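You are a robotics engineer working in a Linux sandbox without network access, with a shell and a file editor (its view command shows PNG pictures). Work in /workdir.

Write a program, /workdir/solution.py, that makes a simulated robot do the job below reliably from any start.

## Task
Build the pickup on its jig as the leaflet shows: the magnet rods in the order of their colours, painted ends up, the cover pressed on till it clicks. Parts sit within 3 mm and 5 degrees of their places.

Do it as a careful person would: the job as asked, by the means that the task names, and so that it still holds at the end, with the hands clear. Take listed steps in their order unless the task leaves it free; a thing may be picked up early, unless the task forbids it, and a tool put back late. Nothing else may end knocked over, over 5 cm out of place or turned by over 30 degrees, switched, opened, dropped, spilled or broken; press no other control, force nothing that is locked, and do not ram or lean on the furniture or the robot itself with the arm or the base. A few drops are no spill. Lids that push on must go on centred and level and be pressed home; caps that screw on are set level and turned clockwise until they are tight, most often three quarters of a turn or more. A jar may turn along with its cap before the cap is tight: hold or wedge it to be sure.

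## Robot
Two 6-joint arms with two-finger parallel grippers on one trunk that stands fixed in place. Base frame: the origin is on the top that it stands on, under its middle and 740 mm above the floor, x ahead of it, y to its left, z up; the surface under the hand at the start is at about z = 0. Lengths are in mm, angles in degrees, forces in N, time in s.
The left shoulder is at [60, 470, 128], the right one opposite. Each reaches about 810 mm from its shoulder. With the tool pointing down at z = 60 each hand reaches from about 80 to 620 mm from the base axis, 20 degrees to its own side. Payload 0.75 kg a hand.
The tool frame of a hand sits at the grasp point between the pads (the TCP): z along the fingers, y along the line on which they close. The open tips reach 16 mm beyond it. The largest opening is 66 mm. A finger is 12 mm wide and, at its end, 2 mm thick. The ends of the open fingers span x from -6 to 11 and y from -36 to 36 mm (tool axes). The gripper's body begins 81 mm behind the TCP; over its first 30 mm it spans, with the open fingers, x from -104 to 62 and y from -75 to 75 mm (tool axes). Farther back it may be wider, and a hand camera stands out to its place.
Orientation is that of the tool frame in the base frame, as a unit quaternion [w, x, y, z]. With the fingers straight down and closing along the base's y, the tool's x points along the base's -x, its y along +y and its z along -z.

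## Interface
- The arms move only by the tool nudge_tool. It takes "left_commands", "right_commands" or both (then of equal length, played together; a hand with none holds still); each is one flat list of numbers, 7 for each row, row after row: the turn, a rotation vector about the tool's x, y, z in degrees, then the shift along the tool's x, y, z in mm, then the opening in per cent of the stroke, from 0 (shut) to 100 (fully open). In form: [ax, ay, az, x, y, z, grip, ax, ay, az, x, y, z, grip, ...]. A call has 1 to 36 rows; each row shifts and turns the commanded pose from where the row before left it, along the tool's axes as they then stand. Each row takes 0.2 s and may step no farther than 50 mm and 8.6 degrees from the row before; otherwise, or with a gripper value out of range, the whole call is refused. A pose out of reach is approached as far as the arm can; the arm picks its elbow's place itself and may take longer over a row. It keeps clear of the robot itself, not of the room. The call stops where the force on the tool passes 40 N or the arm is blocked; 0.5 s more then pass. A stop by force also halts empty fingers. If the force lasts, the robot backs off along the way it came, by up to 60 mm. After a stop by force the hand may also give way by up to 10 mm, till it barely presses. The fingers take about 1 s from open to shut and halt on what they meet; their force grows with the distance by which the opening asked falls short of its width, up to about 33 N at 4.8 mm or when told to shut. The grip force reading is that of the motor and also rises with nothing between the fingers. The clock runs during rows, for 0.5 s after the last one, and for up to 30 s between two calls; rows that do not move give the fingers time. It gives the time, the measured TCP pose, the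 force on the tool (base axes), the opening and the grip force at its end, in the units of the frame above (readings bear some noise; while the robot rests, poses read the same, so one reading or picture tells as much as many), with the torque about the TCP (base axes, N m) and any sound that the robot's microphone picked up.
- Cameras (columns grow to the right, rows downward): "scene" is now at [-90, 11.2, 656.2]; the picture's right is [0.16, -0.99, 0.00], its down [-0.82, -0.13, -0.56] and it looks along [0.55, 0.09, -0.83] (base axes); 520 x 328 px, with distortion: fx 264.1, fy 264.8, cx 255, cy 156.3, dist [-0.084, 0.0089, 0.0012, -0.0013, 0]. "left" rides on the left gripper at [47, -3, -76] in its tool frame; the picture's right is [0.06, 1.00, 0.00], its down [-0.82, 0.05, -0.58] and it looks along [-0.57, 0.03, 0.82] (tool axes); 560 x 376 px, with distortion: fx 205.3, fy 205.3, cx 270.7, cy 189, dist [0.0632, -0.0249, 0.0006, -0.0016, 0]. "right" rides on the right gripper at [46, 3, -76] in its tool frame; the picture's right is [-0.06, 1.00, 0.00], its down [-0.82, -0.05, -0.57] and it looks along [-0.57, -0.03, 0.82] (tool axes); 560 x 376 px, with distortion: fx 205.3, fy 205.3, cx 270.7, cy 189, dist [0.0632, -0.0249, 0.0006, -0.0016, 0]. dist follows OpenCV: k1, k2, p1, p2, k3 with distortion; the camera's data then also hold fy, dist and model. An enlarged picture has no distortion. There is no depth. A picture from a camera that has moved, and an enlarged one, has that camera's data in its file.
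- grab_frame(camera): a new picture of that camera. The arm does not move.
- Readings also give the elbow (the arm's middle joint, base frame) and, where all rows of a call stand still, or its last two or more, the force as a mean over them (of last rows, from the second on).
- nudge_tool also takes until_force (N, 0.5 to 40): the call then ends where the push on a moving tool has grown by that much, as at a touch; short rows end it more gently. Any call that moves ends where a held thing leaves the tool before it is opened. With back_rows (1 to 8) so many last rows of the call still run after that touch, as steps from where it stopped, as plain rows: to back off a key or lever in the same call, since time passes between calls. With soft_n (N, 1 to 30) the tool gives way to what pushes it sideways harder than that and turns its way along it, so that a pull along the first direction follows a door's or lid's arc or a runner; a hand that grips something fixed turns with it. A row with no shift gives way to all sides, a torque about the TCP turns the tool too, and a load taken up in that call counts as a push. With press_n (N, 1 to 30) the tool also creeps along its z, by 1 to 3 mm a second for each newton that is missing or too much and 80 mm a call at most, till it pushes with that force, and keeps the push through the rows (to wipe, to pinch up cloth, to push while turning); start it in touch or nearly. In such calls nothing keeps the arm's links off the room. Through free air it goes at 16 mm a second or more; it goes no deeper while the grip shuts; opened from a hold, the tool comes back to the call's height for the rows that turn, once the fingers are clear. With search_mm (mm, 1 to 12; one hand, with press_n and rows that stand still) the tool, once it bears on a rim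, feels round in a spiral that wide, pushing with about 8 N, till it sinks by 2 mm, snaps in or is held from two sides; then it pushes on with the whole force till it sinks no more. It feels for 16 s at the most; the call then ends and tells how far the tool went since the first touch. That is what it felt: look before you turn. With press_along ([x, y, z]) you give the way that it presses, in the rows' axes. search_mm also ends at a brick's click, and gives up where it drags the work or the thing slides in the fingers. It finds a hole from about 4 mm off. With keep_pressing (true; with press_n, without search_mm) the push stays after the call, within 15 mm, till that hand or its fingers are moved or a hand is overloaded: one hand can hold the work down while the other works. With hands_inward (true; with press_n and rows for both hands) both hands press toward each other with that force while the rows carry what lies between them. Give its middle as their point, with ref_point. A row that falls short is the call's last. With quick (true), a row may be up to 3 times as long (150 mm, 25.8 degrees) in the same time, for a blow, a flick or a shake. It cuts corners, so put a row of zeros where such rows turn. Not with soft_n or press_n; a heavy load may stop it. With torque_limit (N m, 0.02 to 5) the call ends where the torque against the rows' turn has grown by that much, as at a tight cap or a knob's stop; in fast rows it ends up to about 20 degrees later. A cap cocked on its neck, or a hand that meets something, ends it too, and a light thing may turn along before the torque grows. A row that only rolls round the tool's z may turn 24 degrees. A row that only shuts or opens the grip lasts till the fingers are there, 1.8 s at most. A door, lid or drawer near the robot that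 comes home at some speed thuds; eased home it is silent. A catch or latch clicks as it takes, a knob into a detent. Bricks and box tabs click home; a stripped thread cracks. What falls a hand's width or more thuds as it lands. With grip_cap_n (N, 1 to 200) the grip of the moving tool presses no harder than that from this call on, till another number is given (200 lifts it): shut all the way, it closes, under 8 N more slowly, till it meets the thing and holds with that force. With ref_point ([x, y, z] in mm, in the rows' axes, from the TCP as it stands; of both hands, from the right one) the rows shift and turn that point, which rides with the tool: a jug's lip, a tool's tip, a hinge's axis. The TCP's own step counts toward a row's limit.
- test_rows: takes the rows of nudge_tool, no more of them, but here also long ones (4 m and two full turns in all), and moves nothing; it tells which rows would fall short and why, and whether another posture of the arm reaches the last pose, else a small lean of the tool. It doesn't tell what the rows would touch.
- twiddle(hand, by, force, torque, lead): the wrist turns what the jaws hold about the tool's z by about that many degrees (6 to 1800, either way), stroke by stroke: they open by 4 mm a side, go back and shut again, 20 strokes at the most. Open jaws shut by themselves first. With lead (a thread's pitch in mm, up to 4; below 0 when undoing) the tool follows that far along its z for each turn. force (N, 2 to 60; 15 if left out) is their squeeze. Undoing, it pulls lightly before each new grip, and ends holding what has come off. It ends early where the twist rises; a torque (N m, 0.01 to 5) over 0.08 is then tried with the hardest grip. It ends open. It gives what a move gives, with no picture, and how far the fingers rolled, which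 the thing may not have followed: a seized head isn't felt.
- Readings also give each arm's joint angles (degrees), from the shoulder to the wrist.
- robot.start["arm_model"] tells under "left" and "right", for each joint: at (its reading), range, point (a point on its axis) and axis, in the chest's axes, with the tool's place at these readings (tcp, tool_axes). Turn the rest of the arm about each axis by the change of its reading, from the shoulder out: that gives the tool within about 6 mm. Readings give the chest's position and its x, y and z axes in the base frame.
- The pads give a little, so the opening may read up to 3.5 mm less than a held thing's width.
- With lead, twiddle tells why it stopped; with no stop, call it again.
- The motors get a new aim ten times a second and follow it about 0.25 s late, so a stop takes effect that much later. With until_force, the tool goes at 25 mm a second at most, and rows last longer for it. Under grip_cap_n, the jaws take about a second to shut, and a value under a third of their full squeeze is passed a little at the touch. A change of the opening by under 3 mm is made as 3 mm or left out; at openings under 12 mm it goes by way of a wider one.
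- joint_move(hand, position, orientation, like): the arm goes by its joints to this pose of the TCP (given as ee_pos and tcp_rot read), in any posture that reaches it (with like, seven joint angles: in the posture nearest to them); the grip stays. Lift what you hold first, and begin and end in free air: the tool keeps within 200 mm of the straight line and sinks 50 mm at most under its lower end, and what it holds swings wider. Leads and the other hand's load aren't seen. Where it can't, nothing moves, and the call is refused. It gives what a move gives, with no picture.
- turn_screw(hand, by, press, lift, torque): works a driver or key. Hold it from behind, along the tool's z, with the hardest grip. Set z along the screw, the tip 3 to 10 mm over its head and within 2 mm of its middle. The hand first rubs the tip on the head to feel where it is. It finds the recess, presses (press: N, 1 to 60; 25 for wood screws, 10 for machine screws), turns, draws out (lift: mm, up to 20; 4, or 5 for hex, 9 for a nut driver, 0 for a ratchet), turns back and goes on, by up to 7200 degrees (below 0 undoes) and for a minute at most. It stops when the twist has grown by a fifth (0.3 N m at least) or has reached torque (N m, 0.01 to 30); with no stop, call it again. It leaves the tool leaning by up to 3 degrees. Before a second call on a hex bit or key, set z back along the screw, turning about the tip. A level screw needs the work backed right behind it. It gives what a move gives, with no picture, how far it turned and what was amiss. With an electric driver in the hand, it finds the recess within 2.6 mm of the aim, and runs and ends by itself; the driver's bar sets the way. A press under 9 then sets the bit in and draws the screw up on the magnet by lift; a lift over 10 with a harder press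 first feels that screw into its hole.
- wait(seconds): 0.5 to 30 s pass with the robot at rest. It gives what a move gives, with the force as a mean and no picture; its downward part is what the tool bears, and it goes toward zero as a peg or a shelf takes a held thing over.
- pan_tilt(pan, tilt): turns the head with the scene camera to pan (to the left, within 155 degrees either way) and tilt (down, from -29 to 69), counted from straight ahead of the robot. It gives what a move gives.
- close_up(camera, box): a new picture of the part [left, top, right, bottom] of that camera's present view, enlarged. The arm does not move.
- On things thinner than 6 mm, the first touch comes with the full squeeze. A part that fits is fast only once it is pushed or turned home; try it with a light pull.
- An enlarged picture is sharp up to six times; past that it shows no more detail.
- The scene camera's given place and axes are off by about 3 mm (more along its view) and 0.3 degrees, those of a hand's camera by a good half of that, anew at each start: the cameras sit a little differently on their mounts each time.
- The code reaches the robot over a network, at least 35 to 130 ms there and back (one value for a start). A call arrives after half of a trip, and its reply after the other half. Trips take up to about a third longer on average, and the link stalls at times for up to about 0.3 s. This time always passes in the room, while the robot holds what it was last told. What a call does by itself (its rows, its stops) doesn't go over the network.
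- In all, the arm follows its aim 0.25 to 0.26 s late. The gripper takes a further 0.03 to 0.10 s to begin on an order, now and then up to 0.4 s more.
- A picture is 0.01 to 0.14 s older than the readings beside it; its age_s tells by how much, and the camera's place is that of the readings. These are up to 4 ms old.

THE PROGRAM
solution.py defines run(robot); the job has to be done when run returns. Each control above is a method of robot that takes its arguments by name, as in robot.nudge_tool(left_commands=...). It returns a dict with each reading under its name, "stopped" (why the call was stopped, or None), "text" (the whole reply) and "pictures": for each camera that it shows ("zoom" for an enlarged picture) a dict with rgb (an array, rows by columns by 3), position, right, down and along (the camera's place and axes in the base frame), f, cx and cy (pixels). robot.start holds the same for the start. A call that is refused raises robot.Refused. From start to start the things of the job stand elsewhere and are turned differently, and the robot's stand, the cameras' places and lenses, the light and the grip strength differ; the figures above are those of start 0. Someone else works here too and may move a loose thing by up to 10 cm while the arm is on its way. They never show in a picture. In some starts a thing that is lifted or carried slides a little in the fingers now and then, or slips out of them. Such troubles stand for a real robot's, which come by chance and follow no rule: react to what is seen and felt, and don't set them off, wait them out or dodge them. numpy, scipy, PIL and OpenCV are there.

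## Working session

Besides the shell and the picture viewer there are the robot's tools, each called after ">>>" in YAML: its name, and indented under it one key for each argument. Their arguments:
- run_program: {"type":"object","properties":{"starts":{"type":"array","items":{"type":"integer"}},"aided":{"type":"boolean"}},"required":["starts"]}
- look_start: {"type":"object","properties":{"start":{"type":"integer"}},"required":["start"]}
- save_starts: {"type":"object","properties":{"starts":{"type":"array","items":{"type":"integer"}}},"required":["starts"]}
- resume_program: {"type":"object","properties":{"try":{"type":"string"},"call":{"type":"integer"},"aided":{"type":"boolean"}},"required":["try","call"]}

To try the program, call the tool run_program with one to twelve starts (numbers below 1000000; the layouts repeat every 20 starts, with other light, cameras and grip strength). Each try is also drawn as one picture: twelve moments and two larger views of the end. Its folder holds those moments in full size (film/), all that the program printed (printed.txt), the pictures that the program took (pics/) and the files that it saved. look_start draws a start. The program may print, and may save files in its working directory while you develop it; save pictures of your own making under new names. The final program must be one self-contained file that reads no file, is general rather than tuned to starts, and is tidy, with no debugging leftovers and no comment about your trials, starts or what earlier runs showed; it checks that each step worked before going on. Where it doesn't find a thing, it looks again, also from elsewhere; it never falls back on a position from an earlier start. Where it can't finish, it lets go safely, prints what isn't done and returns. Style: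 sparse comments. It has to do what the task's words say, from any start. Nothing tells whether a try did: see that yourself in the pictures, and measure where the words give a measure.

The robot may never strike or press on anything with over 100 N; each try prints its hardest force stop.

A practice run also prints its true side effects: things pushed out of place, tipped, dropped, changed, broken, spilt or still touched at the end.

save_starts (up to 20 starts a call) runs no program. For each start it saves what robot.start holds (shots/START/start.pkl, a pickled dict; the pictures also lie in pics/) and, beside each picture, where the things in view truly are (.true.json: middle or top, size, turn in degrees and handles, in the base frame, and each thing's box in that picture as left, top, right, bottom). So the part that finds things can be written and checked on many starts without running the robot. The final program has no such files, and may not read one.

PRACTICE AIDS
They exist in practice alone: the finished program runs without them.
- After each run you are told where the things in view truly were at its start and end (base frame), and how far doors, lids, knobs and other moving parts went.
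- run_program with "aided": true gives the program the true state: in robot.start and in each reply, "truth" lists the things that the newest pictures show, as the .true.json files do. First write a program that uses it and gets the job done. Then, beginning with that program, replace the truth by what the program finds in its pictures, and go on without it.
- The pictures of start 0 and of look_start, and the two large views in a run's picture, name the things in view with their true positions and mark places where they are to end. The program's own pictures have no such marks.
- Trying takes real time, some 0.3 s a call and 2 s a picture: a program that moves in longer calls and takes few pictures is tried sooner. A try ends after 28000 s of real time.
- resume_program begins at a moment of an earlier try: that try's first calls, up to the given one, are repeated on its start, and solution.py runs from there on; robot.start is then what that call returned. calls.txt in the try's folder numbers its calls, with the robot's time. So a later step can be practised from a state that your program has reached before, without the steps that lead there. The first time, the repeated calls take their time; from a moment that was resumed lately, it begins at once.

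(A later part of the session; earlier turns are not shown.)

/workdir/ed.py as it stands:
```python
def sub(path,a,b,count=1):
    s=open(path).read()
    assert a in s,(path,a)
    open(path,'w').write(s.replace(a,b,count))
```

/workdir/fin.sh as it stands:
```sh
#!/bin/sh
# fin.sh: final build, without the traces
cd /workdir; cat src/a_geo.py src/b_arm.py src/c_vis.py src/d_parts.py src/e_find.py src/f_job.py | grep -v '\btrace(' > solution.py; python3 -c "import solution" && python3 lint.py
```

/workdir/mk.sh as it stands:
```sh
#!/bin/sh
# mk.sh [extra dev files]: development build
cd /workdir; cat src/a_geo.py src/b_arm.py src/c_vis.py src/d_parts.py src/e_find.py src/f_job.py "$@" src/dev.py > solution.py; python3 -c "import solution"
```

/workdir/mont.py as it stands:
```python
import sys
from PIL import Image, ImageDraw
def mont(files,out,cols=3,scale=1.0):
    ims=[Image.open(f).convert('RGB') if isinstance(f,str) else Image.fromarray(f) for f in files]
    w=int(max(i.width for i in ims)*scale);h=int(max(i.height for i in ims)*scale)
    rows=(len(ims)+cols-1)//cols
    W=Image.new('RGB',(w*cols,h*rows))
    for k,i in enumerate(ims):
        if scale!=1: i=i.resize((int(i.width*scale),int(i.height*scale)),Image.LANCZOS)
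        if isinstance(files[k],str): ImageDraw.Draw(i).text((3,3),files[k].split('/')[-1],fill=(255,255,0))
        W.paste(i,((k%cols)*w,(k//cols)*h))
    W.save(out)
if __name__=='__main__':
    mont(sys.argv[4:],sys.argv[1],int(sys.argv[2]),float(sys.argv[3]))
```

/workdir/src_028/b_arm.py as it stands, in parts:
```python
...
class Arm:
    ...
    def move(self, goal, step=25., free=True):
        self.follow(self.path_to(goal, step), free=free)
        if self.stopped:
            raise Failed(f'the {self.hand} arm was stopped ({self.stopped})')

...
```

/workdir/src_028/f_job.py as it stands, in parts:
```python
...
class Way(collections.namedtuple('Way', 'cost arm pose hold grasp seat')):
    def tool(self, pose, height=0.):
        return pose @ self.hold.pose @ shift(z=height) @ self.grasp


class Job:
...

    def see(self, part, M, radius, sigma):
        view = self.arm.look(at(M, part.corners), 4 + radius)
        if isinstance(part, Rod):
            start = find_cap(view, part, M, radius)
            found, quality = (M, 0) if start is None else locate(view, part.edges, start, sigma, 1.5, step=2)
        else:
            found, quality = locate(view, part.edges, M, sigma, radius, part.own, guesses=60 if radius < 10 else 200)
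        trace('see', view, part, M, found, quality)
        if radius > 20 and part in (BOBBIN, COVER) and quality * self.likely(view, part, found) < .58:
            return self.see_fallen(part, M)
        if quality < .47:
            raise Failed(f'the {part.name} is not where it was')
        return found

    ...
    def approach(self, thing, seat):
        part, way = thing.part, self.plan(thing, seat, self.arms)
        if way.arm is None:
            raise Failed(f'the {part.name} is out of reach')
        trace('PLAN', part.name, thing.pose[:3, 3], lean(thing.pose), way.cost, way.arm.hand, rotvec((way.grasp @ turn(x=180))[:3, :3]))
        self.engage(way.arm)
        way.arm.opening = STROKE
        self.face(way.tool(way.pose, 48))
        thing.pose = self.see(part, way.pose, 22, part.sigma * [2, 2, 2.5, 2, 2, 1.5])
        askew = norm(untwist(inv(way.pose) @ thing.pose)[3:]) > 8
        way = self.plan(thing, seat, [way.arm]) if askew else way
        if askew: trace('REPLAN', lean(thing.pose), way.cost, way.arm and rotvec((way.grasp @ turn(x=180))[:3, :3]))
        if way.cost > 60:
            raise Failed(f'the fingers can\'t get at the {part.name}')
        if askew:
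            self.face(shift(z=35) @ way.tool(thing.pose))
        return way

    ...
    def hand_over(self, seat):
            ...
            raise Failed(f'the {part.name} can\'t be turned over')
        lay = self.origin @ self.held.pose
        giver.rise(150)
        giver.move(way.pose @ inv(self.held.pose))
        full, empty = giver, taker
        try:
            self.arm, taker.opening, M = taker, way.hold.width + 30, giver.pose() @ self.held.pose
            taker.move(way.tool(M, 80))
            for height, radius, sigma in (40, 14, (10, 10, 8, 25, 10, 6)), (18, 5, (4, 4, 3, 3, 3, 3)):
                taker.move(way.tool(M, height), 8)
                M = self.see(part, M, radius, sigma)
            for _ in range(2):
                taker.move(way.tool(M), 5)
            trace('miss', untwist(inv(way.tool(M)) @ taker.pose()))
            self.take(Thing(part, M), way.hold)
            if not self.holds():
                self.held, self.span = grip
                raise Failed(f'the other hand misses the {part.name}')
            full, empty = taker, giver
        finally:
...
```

```bash
cd /workdir && python3 - <<'E'
from ed import sub
p='src/f_job.py'
sub(p,"def see(self, part, M, radius, sigma):","def see(self, part, M, radius, sigma, guesses=60):")
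sub(p,"part.own, guesses=60 if radius < 10 else 200)","part.own, guesses)")
sub(p,"part.sigma * [2, 2, 2.5, 2, 2, 1.5])","part.sigma * [2, 2, 2.5, 2, 2, 1.5], 200)")
sub(p,"""            for height, radius, sigma in (40, 14, (10, 10, 8, 25, 10, 6)), (18, 5, (4, 4, 3, 3, 3, 3)):
                taker.move(way.tool(M, height), 8)
                M = self.see(part, M, radius, sigma)
""","""            for height, *search in (40, 18, (12, 12, 10, 30, 15, 20), 600), (18, 5, (4, 4, 3, 3, 3, 3)):
                taker.move(way.tool(M, height), 8)
                M = self.see(part, M, *search)
""")
E
./mk.sh src/x_drop.py && echo ok
```

```text
ok
```

>>> run_program:
  starts: [18]
  aided: true

```text
start 18: the program ran to its end; ended at 233 s after 163 calls; force stops 0; side effects: none; picture: runs/029_start18/film.png
truly, at the start (base frame, mm): copper base plate middle [130.0, 210.0, 19.0], turned -90.0 degrees; wound bobbin middle [275.0, 17.0, 17.0], turned 0.0 degrees; short magnet rod middle [204.0, 120.0, 18.0], turned -131.0 degrees; long magnet rod middle [200.0, -80.0, 20.0], turned -90.0 degrees; white pickup cover middle [322.0, 256.0, 16.0], turned 73.0 degrees; pickup leaflet middle [460.0, 40.0, 133.0], turned -90.0 degrees; pickup jig middle [175.0, 40.0, 26.0], turned -90.0 degrees; brown parts board middle [195.0, 40.0, 9.0], turned -90.0 degrees
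truly, at the end (base frame, mm): copper base plate middle [175.0, 40.0, 36.0], turned -90.0 degrees; wound bobbin middle [170.0, 40.0, 45.0], turned -90.0 degrees; short magnet rod middle [204.0, 120.0, 18.0], turned -131.0 degrees; long magnet rod middle [140.0, -176.0, 20.0], turned -90.0 degrees; long magnet rod middle [200.0, -80.0, 20.0], turned -90.0 degrees; short magnet rod middle [98.0, -109.0, 18.0], turned 103.0 degrees; white pickup cover middle [322.0, 256.0, 16.0], turned 72.0 degrees; pickup leaflet middle [460.0, 40.0, 133.0], turned -90.0 degrees; pickup jig middle [175.0, 40.0, 26.0], turned -90.0 degrees; brown parts board middle [195.0, 40.0, 9.0], turned -90.0 degrees
Not fitted: red rod, red rod, yellow rod, yellow rod, blue rod, blue rod, cover
```

```bash
cd /workdir && cp -r src src_029 && ./fin.sh && wc -l solution.py && grep -n "trace\|open(\|pickle\|truth" solution.py; md5sum solution.py
```

```text
1395 solution.py
85775413e9157f1806ede4518938aa29  solution.py
```

>>> run_program:
  starts: [207,205,215,218,210,214,200,201,202,203,204,206]

```text
start 207: the program ran to its end; ended at 420 s after 296 calls; force stops 0; side effects: none; picture: runs/030_start207/film.png
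truly, at the start (base frame, mm): copper base plate middle [130.0, 210.0, 19.0], turned -90.0 degrees; wound bobbin middle [315.0, 6.0, 17.0], turned -61.0 degrees; white pickup cover middle [332.0, 258.0, 14.0], turned -106.0 degrees; pickup leaflet middle [460.0, 40.0, 133.0], turned -90.0 degrees
truly, at the end (base frame, mm): copper base plate middle [175.0, 39.0, 36.0], turned -90.0 degrees; wound bobbin middle [170.0, 39.0, 45.0], turned -90.0 degrees; short magnet rod middle [175.0, 65.0, 46.0], turned -159.0 degrees; medium magnet rod middle [176.0, 13.0, 47.0], turned -89.0 degrees; long magnet rod middle [175.0, 44.0, 48.0], turned 5.0 degrees; long magnet rod middle [176.0, 34.0, 48.0], turned -34.0 degrees; short magnet rod middle [175.0, 23.0, 46.0], turned 19.0 degrees; medium magnet rod middle [175.0, 55.0, 47.0], turned -153.0 degrees; white pickup cover middle [176.0, 39.0, 47.0], turned 90.0 degrees; pickup leaflet middle [460.0, 40.0, 133.0], turned -90.0 degrees; pickup jig middle [175.0, 39.0, 26.0], turned -90.0 degrees; brown parts board middle [195.0, 40.0, 9.0], turned -90.0 degrees

start 205: the program ran to its end; ended at 404 s after 273 calls; force stops 0; side effects: none; picture: runs/030_start205/film.png
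truly, at the start (base frame, mm): copper base plate middle [130.0, 210.0, 19.0], turned -90.0 degrees; wound bobbin middle [202.0, 204.0, 17.0], turned -130.0 degrees; short magnet rod middle [271.0, 82.0, 18.0], turned 147.0 degrees; medium magnet rod middle [283.0, -225.0, 19.0], turned -37.0 degrees; long magnet rod middle [200.0, -80.0, 20.0], turned -90.0 degrees; short magnet rod middle [256.0, -253.0, 9.0], turned 140.0 degrees; white pickup cover middle [285.0, 255.0, 16.0], turned 132.0 degrees; pickup leaflet middle [450.0, 97.0, 133.0], turned -88.0 degrees; brown parts board middle [195.0, 40.0, 9.0], turned -90.0 degrees; pickup jig middle [175.0, 40.0, 26.0], turned -90.0 degrees
truly, at the end (base frame, mm): copper base plate middle [175.0, 39.0, 36.0], turned -90.0 degrees; wound bobbin middle [170.0, 39.0, 45.0], turned -90.0 degrees; short magnet rod middle [175.0, 24.0, 46.0], turned 72.0 degrees; medium magnet rod middle [175.0, 13.0, 47.0], turned 83.0 degrees; long magnet rod middle [175.0, 44.0, 48.0], turned -149.0 degrees; long magnet rod middle [175.0, 34.0, 48.0], turned -29.0 degrees; short magnet rod middle [175.0, 65.0, 46.0], turned 95.0 degrees; medium magnet rod middle [175.0, 55.0, 47.0], turned 167.0 degrees; white pickup cover middle [175.0, 39.0, 47.0], turned 90.0 degrees; pickup leaflet middle [450.0, 97.0, 133.0], turned -88.0 degrees; pickup jig middle [175.0, 40.0, 26.0], turned -90.0 degrees; brown parts board middle [195.0, 40.0, 9.0], turned -90.0 degrees

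start 215: the program ran to its end; ended at 449 s after 291 calls; force stops 0; side effects: none; picture: runs/030_start215/film.png
truly, at the start (base frame, mm): copper base plate middle [230.0, 160.0, 19.0], turned -90.0 degrees; wound bobbin middle [407.0, 0.0, 17.0], turned -144.0 degrees; short magnet rod middle [398.0, -80.0, 18.0], turned 14.0 degrees; medium magnet rod middle [377.0, -250.0, 19.0], turned 34.0 degrees; long magnet rod middle [240.0, -226.0, 20.0], turned -90.0 degrees; long magnet rod middle [300.0, -130.0, 20.0], turned -90.0 degrees; medium magnet rod middle [232.0, -266.0, 19.0], turned 152.0 degrees; white pickup cover middle [385.0, 84.0, 16.0], turned -19.0 degrees; pickup jig middle [275.0, -10.0, 26.0], turned -90.0 degrees; brown parts board middle [295.0, -10.0, 9.0], turned -90.0 degrees; pickup leaflet middle [560.0, -10.0, 133.0], turned -90.0 degrees
truly, at the end (base frame, mm): copper base plate middle [275.0, -11.0, 36.0], turned 90.0 degrees; wound bobbin middle [270.0, -11.0, 45.0], turned -90.0 degrees; short magnet rod middle [275.0, -27.0, 46.0], turned 51.0 degrees; medium magnet rod middle [275.0, -37.0, 47.0], turned 55.0 degrees; long magnet rod middle [275.0, -6.0, 48.0], turned 20.0 degrees; long magnet rod middle [275.0, -16.0, 48.0], turned -18.0 degrees; short magnet rod middle [275.0, 15.0, 46.0], turned -148.0 degrees; medium magnet rod middle [275.0, 5.0, 47.0], turned 135.0 degrees; white pickup cover middle [275.0, -11.0, 47.0], turned -90.0 degrees; pickup jig middle [275.0, -11.0, 26.0], turned -90.0 degrees; brown parts board middle [295.0, -10.0, 9.0], turned -90.0 degrees; pickup leaflet middle [560.0, -10.0, 133.0], turned -90.0 degrees

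start 218: the program ran to its end; ended at 426 s after 291 calls; force stops 0; side effects: none; picture: runs/030_start218/film.png
truly, at the start (base frame, mm): copper base plate middle [130.0, 210.0, 19.0], turned -90.0 degrees; wound bobbin middle [275.0, 17.0, 17.0], turned 0.0 degrees; short magnet rod middle [204.0, 120.0, 18.0], turned -131.0 degrees; long magnet rod middle [200.0, -80.0, 20.0], turned -90.0 degrees; white pickup cover middle [322.0, 256.0, 16.0], turned 73.0 degrees; pickup leaflet middle [460.0, 40.0, 133.0], turned -90.0 degrees; pickup jig middle [175.0, 40.0, 26.0], turned -90.0 degrees; brown parts board middle [195.0, 40.0, 9.0], turned -90.0 degrees
truly, at the end (base frame, mm): copper base plate middle [175.0, 39.0, 36.0], turned -90.0 degrees; wound bobbin middle [170.0, 39.0, 45.0], turned -90.0 degrees; short magnet rod middle [175.0, 65.0, 46.0], turned -73.0 degrees; medium magnet rod middle [175.0, 13.0, 47.0], turned 132.0 degrees; long magnet rod middle [175.0, 44.0, 48.0], turned 0.0 degrees; long magnet rod middle [175.0, 34.0, 48.0], turned -121.0 degrees; short magnet rod middle [175.0, 24.0, 46.0], turned 50.0 degrees; medium magnet rod middle [175.0, 55.0, 47.0], turned -104.0 degrees; white pickup cover middle [175.0, 39.0, 47.0], turned -90.0 degrees; pickup leaflet middle [460.0, 40.0, 133.0], turned -90.0 degrees; pickup jig middle [175.0, 39.0, 26.0], turned -90.0 degrees; brown parts board middle [195.0, 40.0, 9.0], turned -90.0 degrees

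start 210: the program ran to its end; ended at 425 s after 297 calls; force stops 0; side effects: none; picture: runs/030_start210/film.png
truly, at the start (base frame, mm): copper base plate middle [180.0, 210.0, 19.0], turned -90.0 degrees; wound bobbin middle [322.0, 139.0, 17.0], turned 120.0 degrees; short magnet rod middle [385.0, 18.0, 9.0], turned -26.0 degrees; long magnet rod middle [250.0, -80.0, 20.0], turned -90.0 degrees; white pickup cover middle [349.0, 257.0, 16.0], turned 174.0 degrees; pickup leaflet middle [515.0, 31.0, 133.0], turned -89.0 degrees; pickup jig middle [225.0, 40.0, 26.0], turned -90.0 degrees; brown parts board middle [245.0, 40.0, 9.0], turned -90.0 degrees
truly, at the end (base frame, mm): copper base plate middle [225.0, 39.0, 36.0], turned -90.0 degrees; wound bobbin middle [220.0, 40.0, 45.0], turned -90.0 degrees; short magnet rod middle [225.0, 24.0, 46.0], turned -105.0 degrees; medium magnet rod middle [225.0, 14.0, 47.0], turned -34.0 degrees; long magnet rod middle [225.0, 45.0, 48.0], turned -1.0 degrees; long magnet rod middle [225.0, 34.0, 48.0], turned -31.0 degrees; short magnet rod middle [225.0, 65.0, 46.0], turned -151.0 degrees; medium magnet rod middle [225.0, 55.0, 47.0], turned 25.0 degrees; white pickup cover middle [225.0, 40.0, 47.0], turned -90.0 degrees; pickup jig middle [225.0, 39.0, 26.0], turned -90.0 degrees; brown parts board middle [245.0, 40.0, 9.0], turned -90.0 degrees; pickup leaflet middle [515.0, 31.0, 133.0], turned -89.0 degrees

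start 214: the program ran to its end; ended at 410 s after 279 calls; force stops 0; side effects: none; picture: runs/030_start214/film.png
truly, at the start (base frame, mm): copper base plate middle [130.0, 210.0, 19.0], turned -90.0 degrees; wound bobbin middle [270.0, 179.0, 17.0], turned -50.0 degrees; short magnet rod middle [227.0, -44.0, 18.0], turned -29.0 degrees; medium magnet rod middle [283.0, -193.0, 19.0], turned -109.0 degrees; long magnet rod middle [200.0, -80.0, 20.0], turned -90.0 degrees; short magnet rod middle [335.0, -245.0, 9.0], turned 108.0 degrees; white pickup cover middle [281.0, -12.0, 16.0], turned -14.0 degrees; pickup leaflet middle [463.0, 70.0, 133.0], turned -89.0 degrees; brown parts board middle [195.0, 40.0, 9.0], turned -90.0 degrees; pickup jig middle [175.0, 40.0, 26.0], turned -90.0 degrees
truly, at the end (base frame, mm): copper base plate middle [175.0, 41.0, 36.0], turned -90.0 degrees; wound bobbin middle [170.0, 41.0, 45.0], turned -90.0 degrees; short magnet rod middle [175.0, 26.0, 46.0], turned 16.0 degrees; medium magnet rod middle [175.0, 15.0, 47.0], turned -34.0 degrees; long magnet rod middle [175.0, 46.0, 48.0], turned 7.0 degrees; long magnet rod middle [175.0, 36.0, 48.0], turned -122.0 degrees; short magnet rod middle [175.0, 67.0, 46.0], turned -148.0 degrees; medium magnet rod middle [175.0, 57.0, 47.0], turned -103.0 degrees; white pickup cover middle [175.0, 41.0, 47.0], turned -90.0 degrees; pickup leaflet middle [463.0, 70.0, 133.0], turned -89.0 degrees; pickup jig middle [175.0, 41.0, 26.0], turned -90.0 degrees; brown parts board middle [195.0, 40.0, 9.0], turned -90.0 degrees

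start 200: the program ran to its end; ended at 455 s after 307 calls; force stops 0; side effects: none; picture: runs/030_start200/film.png
truly, at the start (base frame, mm): copper base plate middle [230.0, 210.0, 19.0], turned -90.0 degrees; wound bobbin middle [309.0, 248.0, 17.0], turned 111.0 degrees; medium magnet rod middle [216.0, 93.0, 19.0], turned 141.0 degrees; long magnet rod middle [240.0, -176.0, 20.0], turned -90.0 degrees; long magnet rod middle [300.0, -80.0, 20.0], turned -90.0 degrees; short magnet rod middle [195.0, 75.0, 18.0], turned 113.0 degrees; medium magnet rod middle [269.0, -249.0, 10.0], turned -146.0 degrees; white pickup cover middle [413.0, 196.0, 16.0], turned 135.0 degrees; pickup jig middle [275.0, 40.0, 26.0], turned -90.0 degrees; brown parts board middle [295.0, 40.0, 9.0], turned -90.0 degrees; pickup leaflet middle [560.0, 40.0, 133.0], turned -90.0 degrees
truly, at the end (base frame, mm): copper base plate middle [275.0, 39.0, 36.0], turned 90.0 degrees; wound bobbin middle [271.0, 39.0, 45.0], turned -90.0 degrees; short magnet rod middle [276.0, 23.0, 46.0], turned 176.0 degrees; medium magnet rod middle [276.0, 54.0, 47.0], turned 79.0 degrees; long magnet rod middle [276.0, 44.0, 48.0], turned -119.0 degrees; long magnet rod middle [276.0, 34.0, 48.0], turned -38.0 degrees; short magnet rod middle [275.0, 65.0, 46.0], turned 34.0 degrees; medium magnet rod middle [276.0, 13.0, 47.0], turned -10.0 degrees; white pickup cover middle [276.0, 39.0, 47.0], turned 90.0 degrees; pickup jig middle [275.0, 39.0, 26.0], turned -90.0 degrees; brown parts board middle [295.0, 40.0, 9.0], turned -90.0 degrees; pickup leaflet middle [560.0, 40.0, 133.0], turned -90.0 degrees

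start 201: the program ran to its end; ended at 418 s after 292 calls; force stops 0; side effects: none; picture: runs/030_start201/film.png
truly, at the start (base frame, mm): copper base plate middle [130.0, 210.0, 19.0], turned -90.0 degrees; wound bobbin middle [295.0, 80.0, 17.0], turned -60.0 degrees; short magnet rod middle [253.0, -39.0, 18.0], turned -179.0 degrees; long magnet rod middle [140.0, -176.0, 20.0], turned -90.0 degrees; white pickup cover middle [196.0, 256.0, 16.0], turned 28.0 degrees; pickup leaflet middle [463.0, 27.0, 133.0], turned -89.0 degrees; pickup jig middle [175.0, 40.0, 26.0], turned -90.0 degrees; brown parts board middle [195.0, 40.0, 9.0], turned -90.0 degrees
truly, at the end (base frame, mm): copper base plate middle [175.0, 38.0, 36.0], turned -90.0 degrees; wound bobbin middle [170.0, 38.0, 45.0], turned -90.0 degrees; short magnet rod middle [175.0, 23.0, 46.0], turned -131.0 degrees; medium magnet rod middle [175.0, 13.0, 47.0], turned -105.0 degrees; long magnet rod middle [175.0, 44.0, 48.0], turned 2.0 degrees; long magnet rod middle [175.0, 33.0, 48.0], turned -122.0 degrees; short magnet rod middle [175.0, 65.0, 46.0], turned -42.0 degrees; medium magnet rod middle [175.0, 54.0, 47.0], turned 8.0 degrees; white pickup cover middle [175.0, 38.0, 47.0], turned 91.0 degrees; pickup leaflet middle [463.0, 27.0, 133.0], turned -89.0 degrees; pickup jig middle [175.0, 39.0, 26.0], turned -90.0 degrees; brown parts board middle [195.0, 40.0, 9.0], turned -90.0 degrees

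start 202: the program ran to its end; ended at 446 s after 319 calls; force stops 0; side effects: none; picture: runs/030_start202/film.png
truly, at the start (base frame, mm): copper base plate middle [230.0, 210.0, 19.0], turned -90.0 degrees; wound bobbin middle [306.0, 241.0, 17.0], turned 69.0 degrees; short magnet rod middle [406.0, 137.0, 18.0], turned -42.0 degrees; medium magnet rod middle [218.0, 41.0, 19.0], turned 60.0 degrees; long magnet rod middle [240.0, -176.0, 20.0], turned -90.0 degrees; short magnet rod middle [201.0, -48.0, 18.0], turned -9.0 degrees; medium magnet rod middle [228.0, -224.0, 19.0], turned -105.0 degrees; white pickup cover middle [391.0, -87.0, 16.0], turned -142.0 degrees; pickup jig middle [275.0, 40.0, 26.0], turned -90.0 degrees; brown parts board middle [295.0, 40.0, 9.0], turned -90.0 degrees; pickup leaflet middle [546.0, 75.0, 133.0], turned -91.0 degrees
truly, at the end (base frame, mm): copper base plate middle [276.0, 41.0, 36.0], turned 90.0 degrees; wound bobbin middle [270.0, 41.0, 45.0], turned -90.0 degrees; short magnet rod middle [275.0, 67.0, 46.0], turned -81.0 degrees; medium magnet rod middle [275.0, 15.0, 47.0], turned 120.0 degrees; long magnet rod middle [275.0, 46.0, 48.0], turned -117.0 degrees; long magnet rod middle [276.0, 36.0, 48.0], turned -76.0 degrees; short magnet rod middle [275.0, 25.0, 46.0], turned 0.0 degrees; medium magnet rod middle [275.0, 56.0, 47.0], turned 3.0 degrees; white pickup cover middle [276.0, 41.0, 47.0], turned -90.0 degrees; pickup jig middle [275.0, 40.0, 26.0], turned -90.0 degrees; brown parts board middle [295.0, 40.0, 9.0], turned -90.0 degrees; pickup leaflet middle [546.0, 75.0, 133.0], turned -91.0 degrees

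start 203: the program ran to its end; ended at 424 s after 281 calls; force stops 0; side effects: none; picture: runs/030_start203/film.png
truly, at the start (base frame, mm): copper base plate middle [130.0, 210.0, 19.0], turned -90.0 degrees; wound bobbin middle [274.0, 241.0, 17.0], turned -172.0 degrees; short magnet rod middle [255.0, -151.0, 18.0], turned -19.0 degrees; white pickup cover middle [296.0, 160.0, 16.0], turned -132.0 degrees; pickup leaflet middle [454.0, 102.0, 133.0], turned -89.0 degrees; pickup jig middle [175.0, 40.0, 26.0], turned -90.0 degrees; brown parts board middle [195.0, 40.0, 9.0], turned -90.0 degrees
truly, at the end (base frame, mm): copper base plate middle [175.0, 39.0, 36.0], turned -90.0 degrees; wound bobbin middle [170.0, 39.0, 45.0], turned -90.0 degrees; short magnet rod middle [175.0, 23.0, 46.0], turned 86.0 degrees; medium magnet rod middle [175.0, 13.0, 47.0], turned -18.0 degrees; long magnet rod middle [175.0, 44.0, 48.0], turned -144.0 degrees; long magnet rod middle [175.0, 33.0, 48.0], turned -20.0 degrees; short magnet rod middle [175.0, 65.0, 46.0], turned 43.0 degrees; medium magnet rod middle [175.0, 54.0, 47.0], turned 154.0 degrees; white pickup cover middle [175.0, 39.0, 47.0], turned 90.0 degrees; pickup leaflet middle [454.0, 102.0, 133.0], turned -89.0 degrees; pickup jig middle [175.0, 39.0, 26.0], turned -90.0 degrees; brown parts board middle [195.0, 40.0, 9.0], turned -90.0 degrees

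start 204: the program ran to its end; ended at 418 s after 281 calls; force stops 0; side effects: none; picture: runs/030_start204/film.png
truly, at the start (base frame, mm): copper base plate middle [230.0, 210.0, 19.0], turned -90.0 degrees; wound bobbin middle [288.0, 255.0, 17.0], turned -81.0 degrees; short magnet rod middle [392.0, 139.0, 18.0], turned 47.0 degrees; long magnet rod middle [240.0, -176.0, 20.0], turned -90.0 degrees; white pickup cover middle [366.0, -83.0, 16.0], turned -173.0 degrees; pickup jig middle [275.0, 40.0, 26.0], turned -90.0 degrees; brown parts board middle [295.0, 40.0, 9.0], turned -90.0 degrees; pickup leaflet middle [558.0, 11.0, 133.0], turned -89.0 degrees
truly, at the end (base frame, mm): wound bobbin middle [270.0, 41.0, 45.0], turned -90.0 degrees; short magnet rod middle [275.0, 25.0, 46.0], turned -13.0 degrees; medium magnet rod middle [275.0, 56.0, 47.0], turned -7.0 degrees; long magnet rod middle [275.0, 46.0, 48.0], turned -120.0 degrees; long magnet rod middle [275.0, 36.0, 48.0], turned -74.0 degrees; short magnet rod middle [275.0, 67.0, 46.0], turned -69.0 degrees; medium magnet rod middle [275.0, 15.0, 47.0], turned 0.0 degrees; white pickup cover middle [275.0, 41.0, 47.0], turned 90.0 degrees; pickup jig middle [275.0, 40.0, 26.0], turned -90.0 degrees; brown parts board middle [295.0, 40.0, 9.0], turned -90.0 degrees; pickup leaflet middle [558.0, 11.0, 133.0], turned -89.0 degrees

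start 206: the program ran to its end; ended at 409 s after 278 calls; force stops 0; side effects: none; picture: runs/030_start206/film.png
truly, at the start (base frame, mm): copper base plate middle [230.0, 210.0, 19.0], turned -90.0 degrees; wound bobbin middle [371.0, 111.0, 17.0], turned 125.0 degrees; short magnet rod middle [347.0, -59.0, 18.0], turned -156.0 degrees; long magnet rod middle [240.0, -176.0, 20.0], turned -90.0 degrees; long magnet rod middle [300.0, -80.0, 20.0], turned -90.0 degrees; medium magnet rod middle [334.0, -200.0, 19.0], turned -108.0 degrees; white pickup cover middle [376.0, 246.0, 16.0], turned 100.0 degrees; pickup jig middle [275.0, 40.0, 26.0], turned -90.0 degrees; brown parts board middle [295.0, 40.0, 9.0], turned -90.0 degrees; pickup leaflet middle [551.0, 29.0, 133.0], turned -92.0 degrees
truly, at the end (base frame, mm): copper base plate middle [276.0, 39.0, 36.0], turned 90.0 degrees; wound bobbin middle [271.0, 39.0, 45.0], turned -90.0 degrees; short magnet rod middle [275.0, 24.0, 46.0], turned 169.0 degrees; medium magnet rod middle [275.0, 55.0, 47.0], turned -17.0 degrees; long magnet rod middle [275.0, 44.0, 48.0], turned -120.0 degrees; long magnet rod middle [276.0, 34.0, 48.0], turned -74.0 degrees; short magnet rod middle [275.0, 65.0, 46.0], turned 74.0 degrees; medium magnet rod middle [275.0, 13.0, 47.0], turned -125.0 degrees; white pickup cover middle [276.0, 39.0, 47.0], turned -90.0 degrees; pickup jig middle [275.0, 39.0, 26.0], turned -90.0 degrees; brown parts board middle [295.0, 40.0, 9.0], turned -90.0 degrees; pickup leaflet middle [551.0, 29.0, 133.0], turned -92.0 degrees
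```

View /workdir/runs/030_start204/film.png

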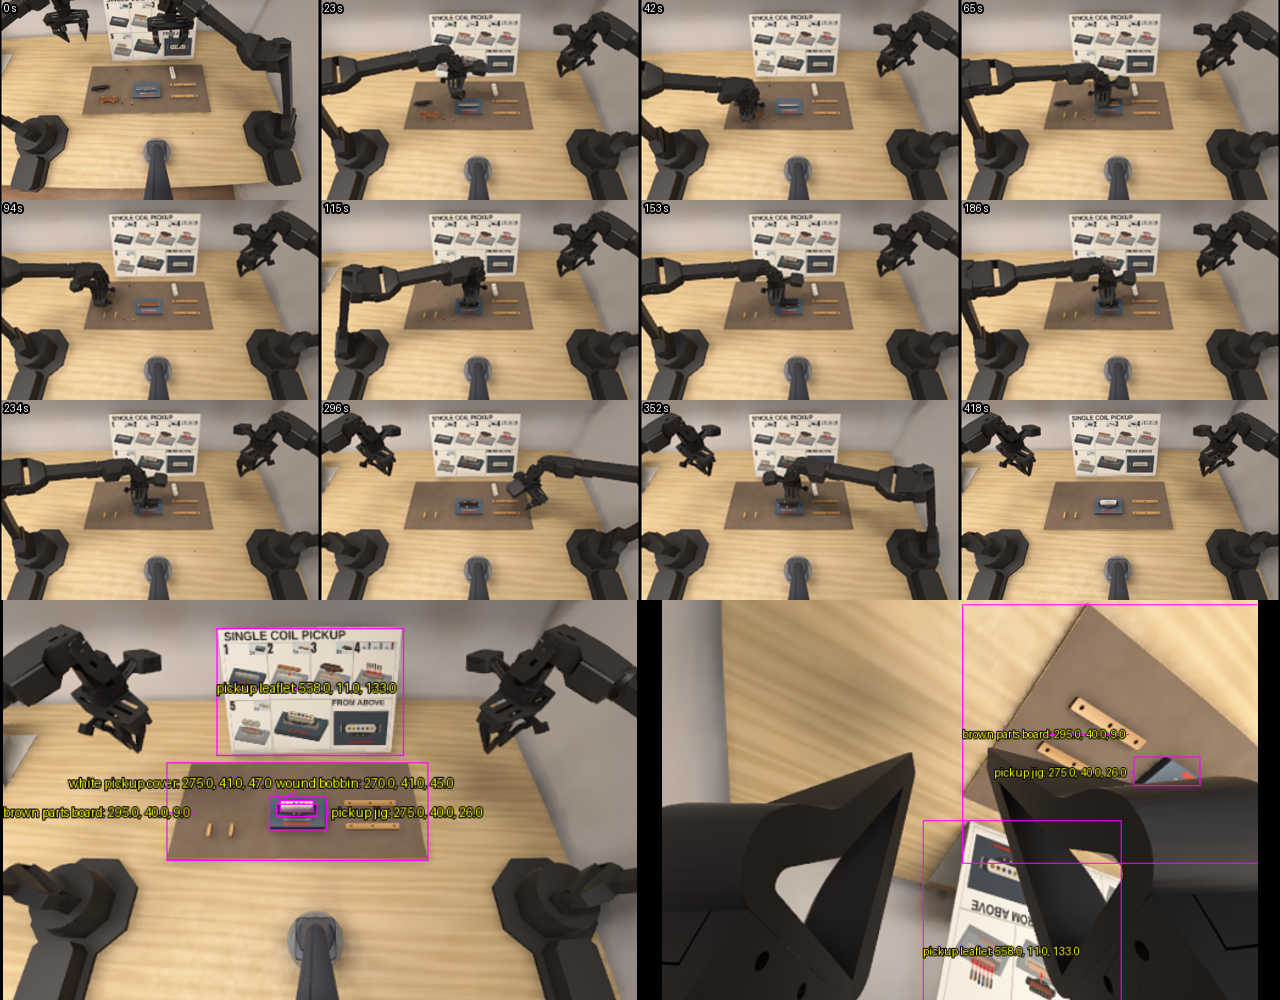

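```bash
cd /workdir; head -c 600 runs/030_start204/calls.txt; echo; for d in runs/030_start*; do echo $d $(grep -ci "snap\|click" $d/calls.txt) "[$(cat $d/printed.txt)]"; done; ls runs/030_start204 runs/030_start204/film
```

```text
1 1.2 s joint_move
2 3.3 s joint_move
3 4.5 s pan_tilt
4 4.5 s grab_frame
5 4.7 s close_up
6 4.7 s close_up
7 4.8 s close_up
8 4.9 s close_up
9 5.0 s close_up
10 5.1 s close_up
11 5.2 s close_up
12 5.3 s close_up
13 5.4 s close_up
14 5.6 s close_up
15 5.8 s close_up
16 5.9 s close_up
17 6.2 s close_up
18 10.4 s nudge_tool
19 10.5 s close_up
20 10.6 s close_up
21 12.8 s nudge_tool
22 12.9 s close_up
23 15.9 s nudge_tool
24 16.0 s close_up
25 19.6 s nudge_tool
26 23.2 s nudge_tool
27 23.2 s close_up
28 23.4 s close_up
29 25.5 s nudge_tool
30 25.6 s close_up
31 28.1 s nudge_tool
32 28.2 s close_u
runs/030_start200 0 []
runs/030_start201 0 []
runs/030_start202 0 []
runs/030_start203 0 []
runs/030_start204 0 []
runs/030_start205 0 []
runs/030_start206 0 []
runs/030_start207 0 []
runs/030_start210 0 []
runs/030_start214 0 []
runs/030_start215 0 []
runs/030_start218 0 []
runs/030_start204:
calls.txt
film
film.png
pics
printed.txt
solution.py

runs/030_start204/film:
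00_0s.png
01_23s.png
02_42s.png
03_65s.png
04_94s.png
05_115s.png
06_153s.png
07_186s.png
08_234s.png
09_296s.png
10_352s.png
11_418s.png
```

```bash
cd /workdir && F=""; for d in runs/030_start*; do f=$(ls $d/pics/*.png | sort -t/ -k4 -n | tail -1); cp $f /tmp/$(basename $d).png; F="$F /tmp/$(basename $d).png"; done; python3 mont.py /tmp/m2.png 4 0.75 $F
```

```text
(no output)
```

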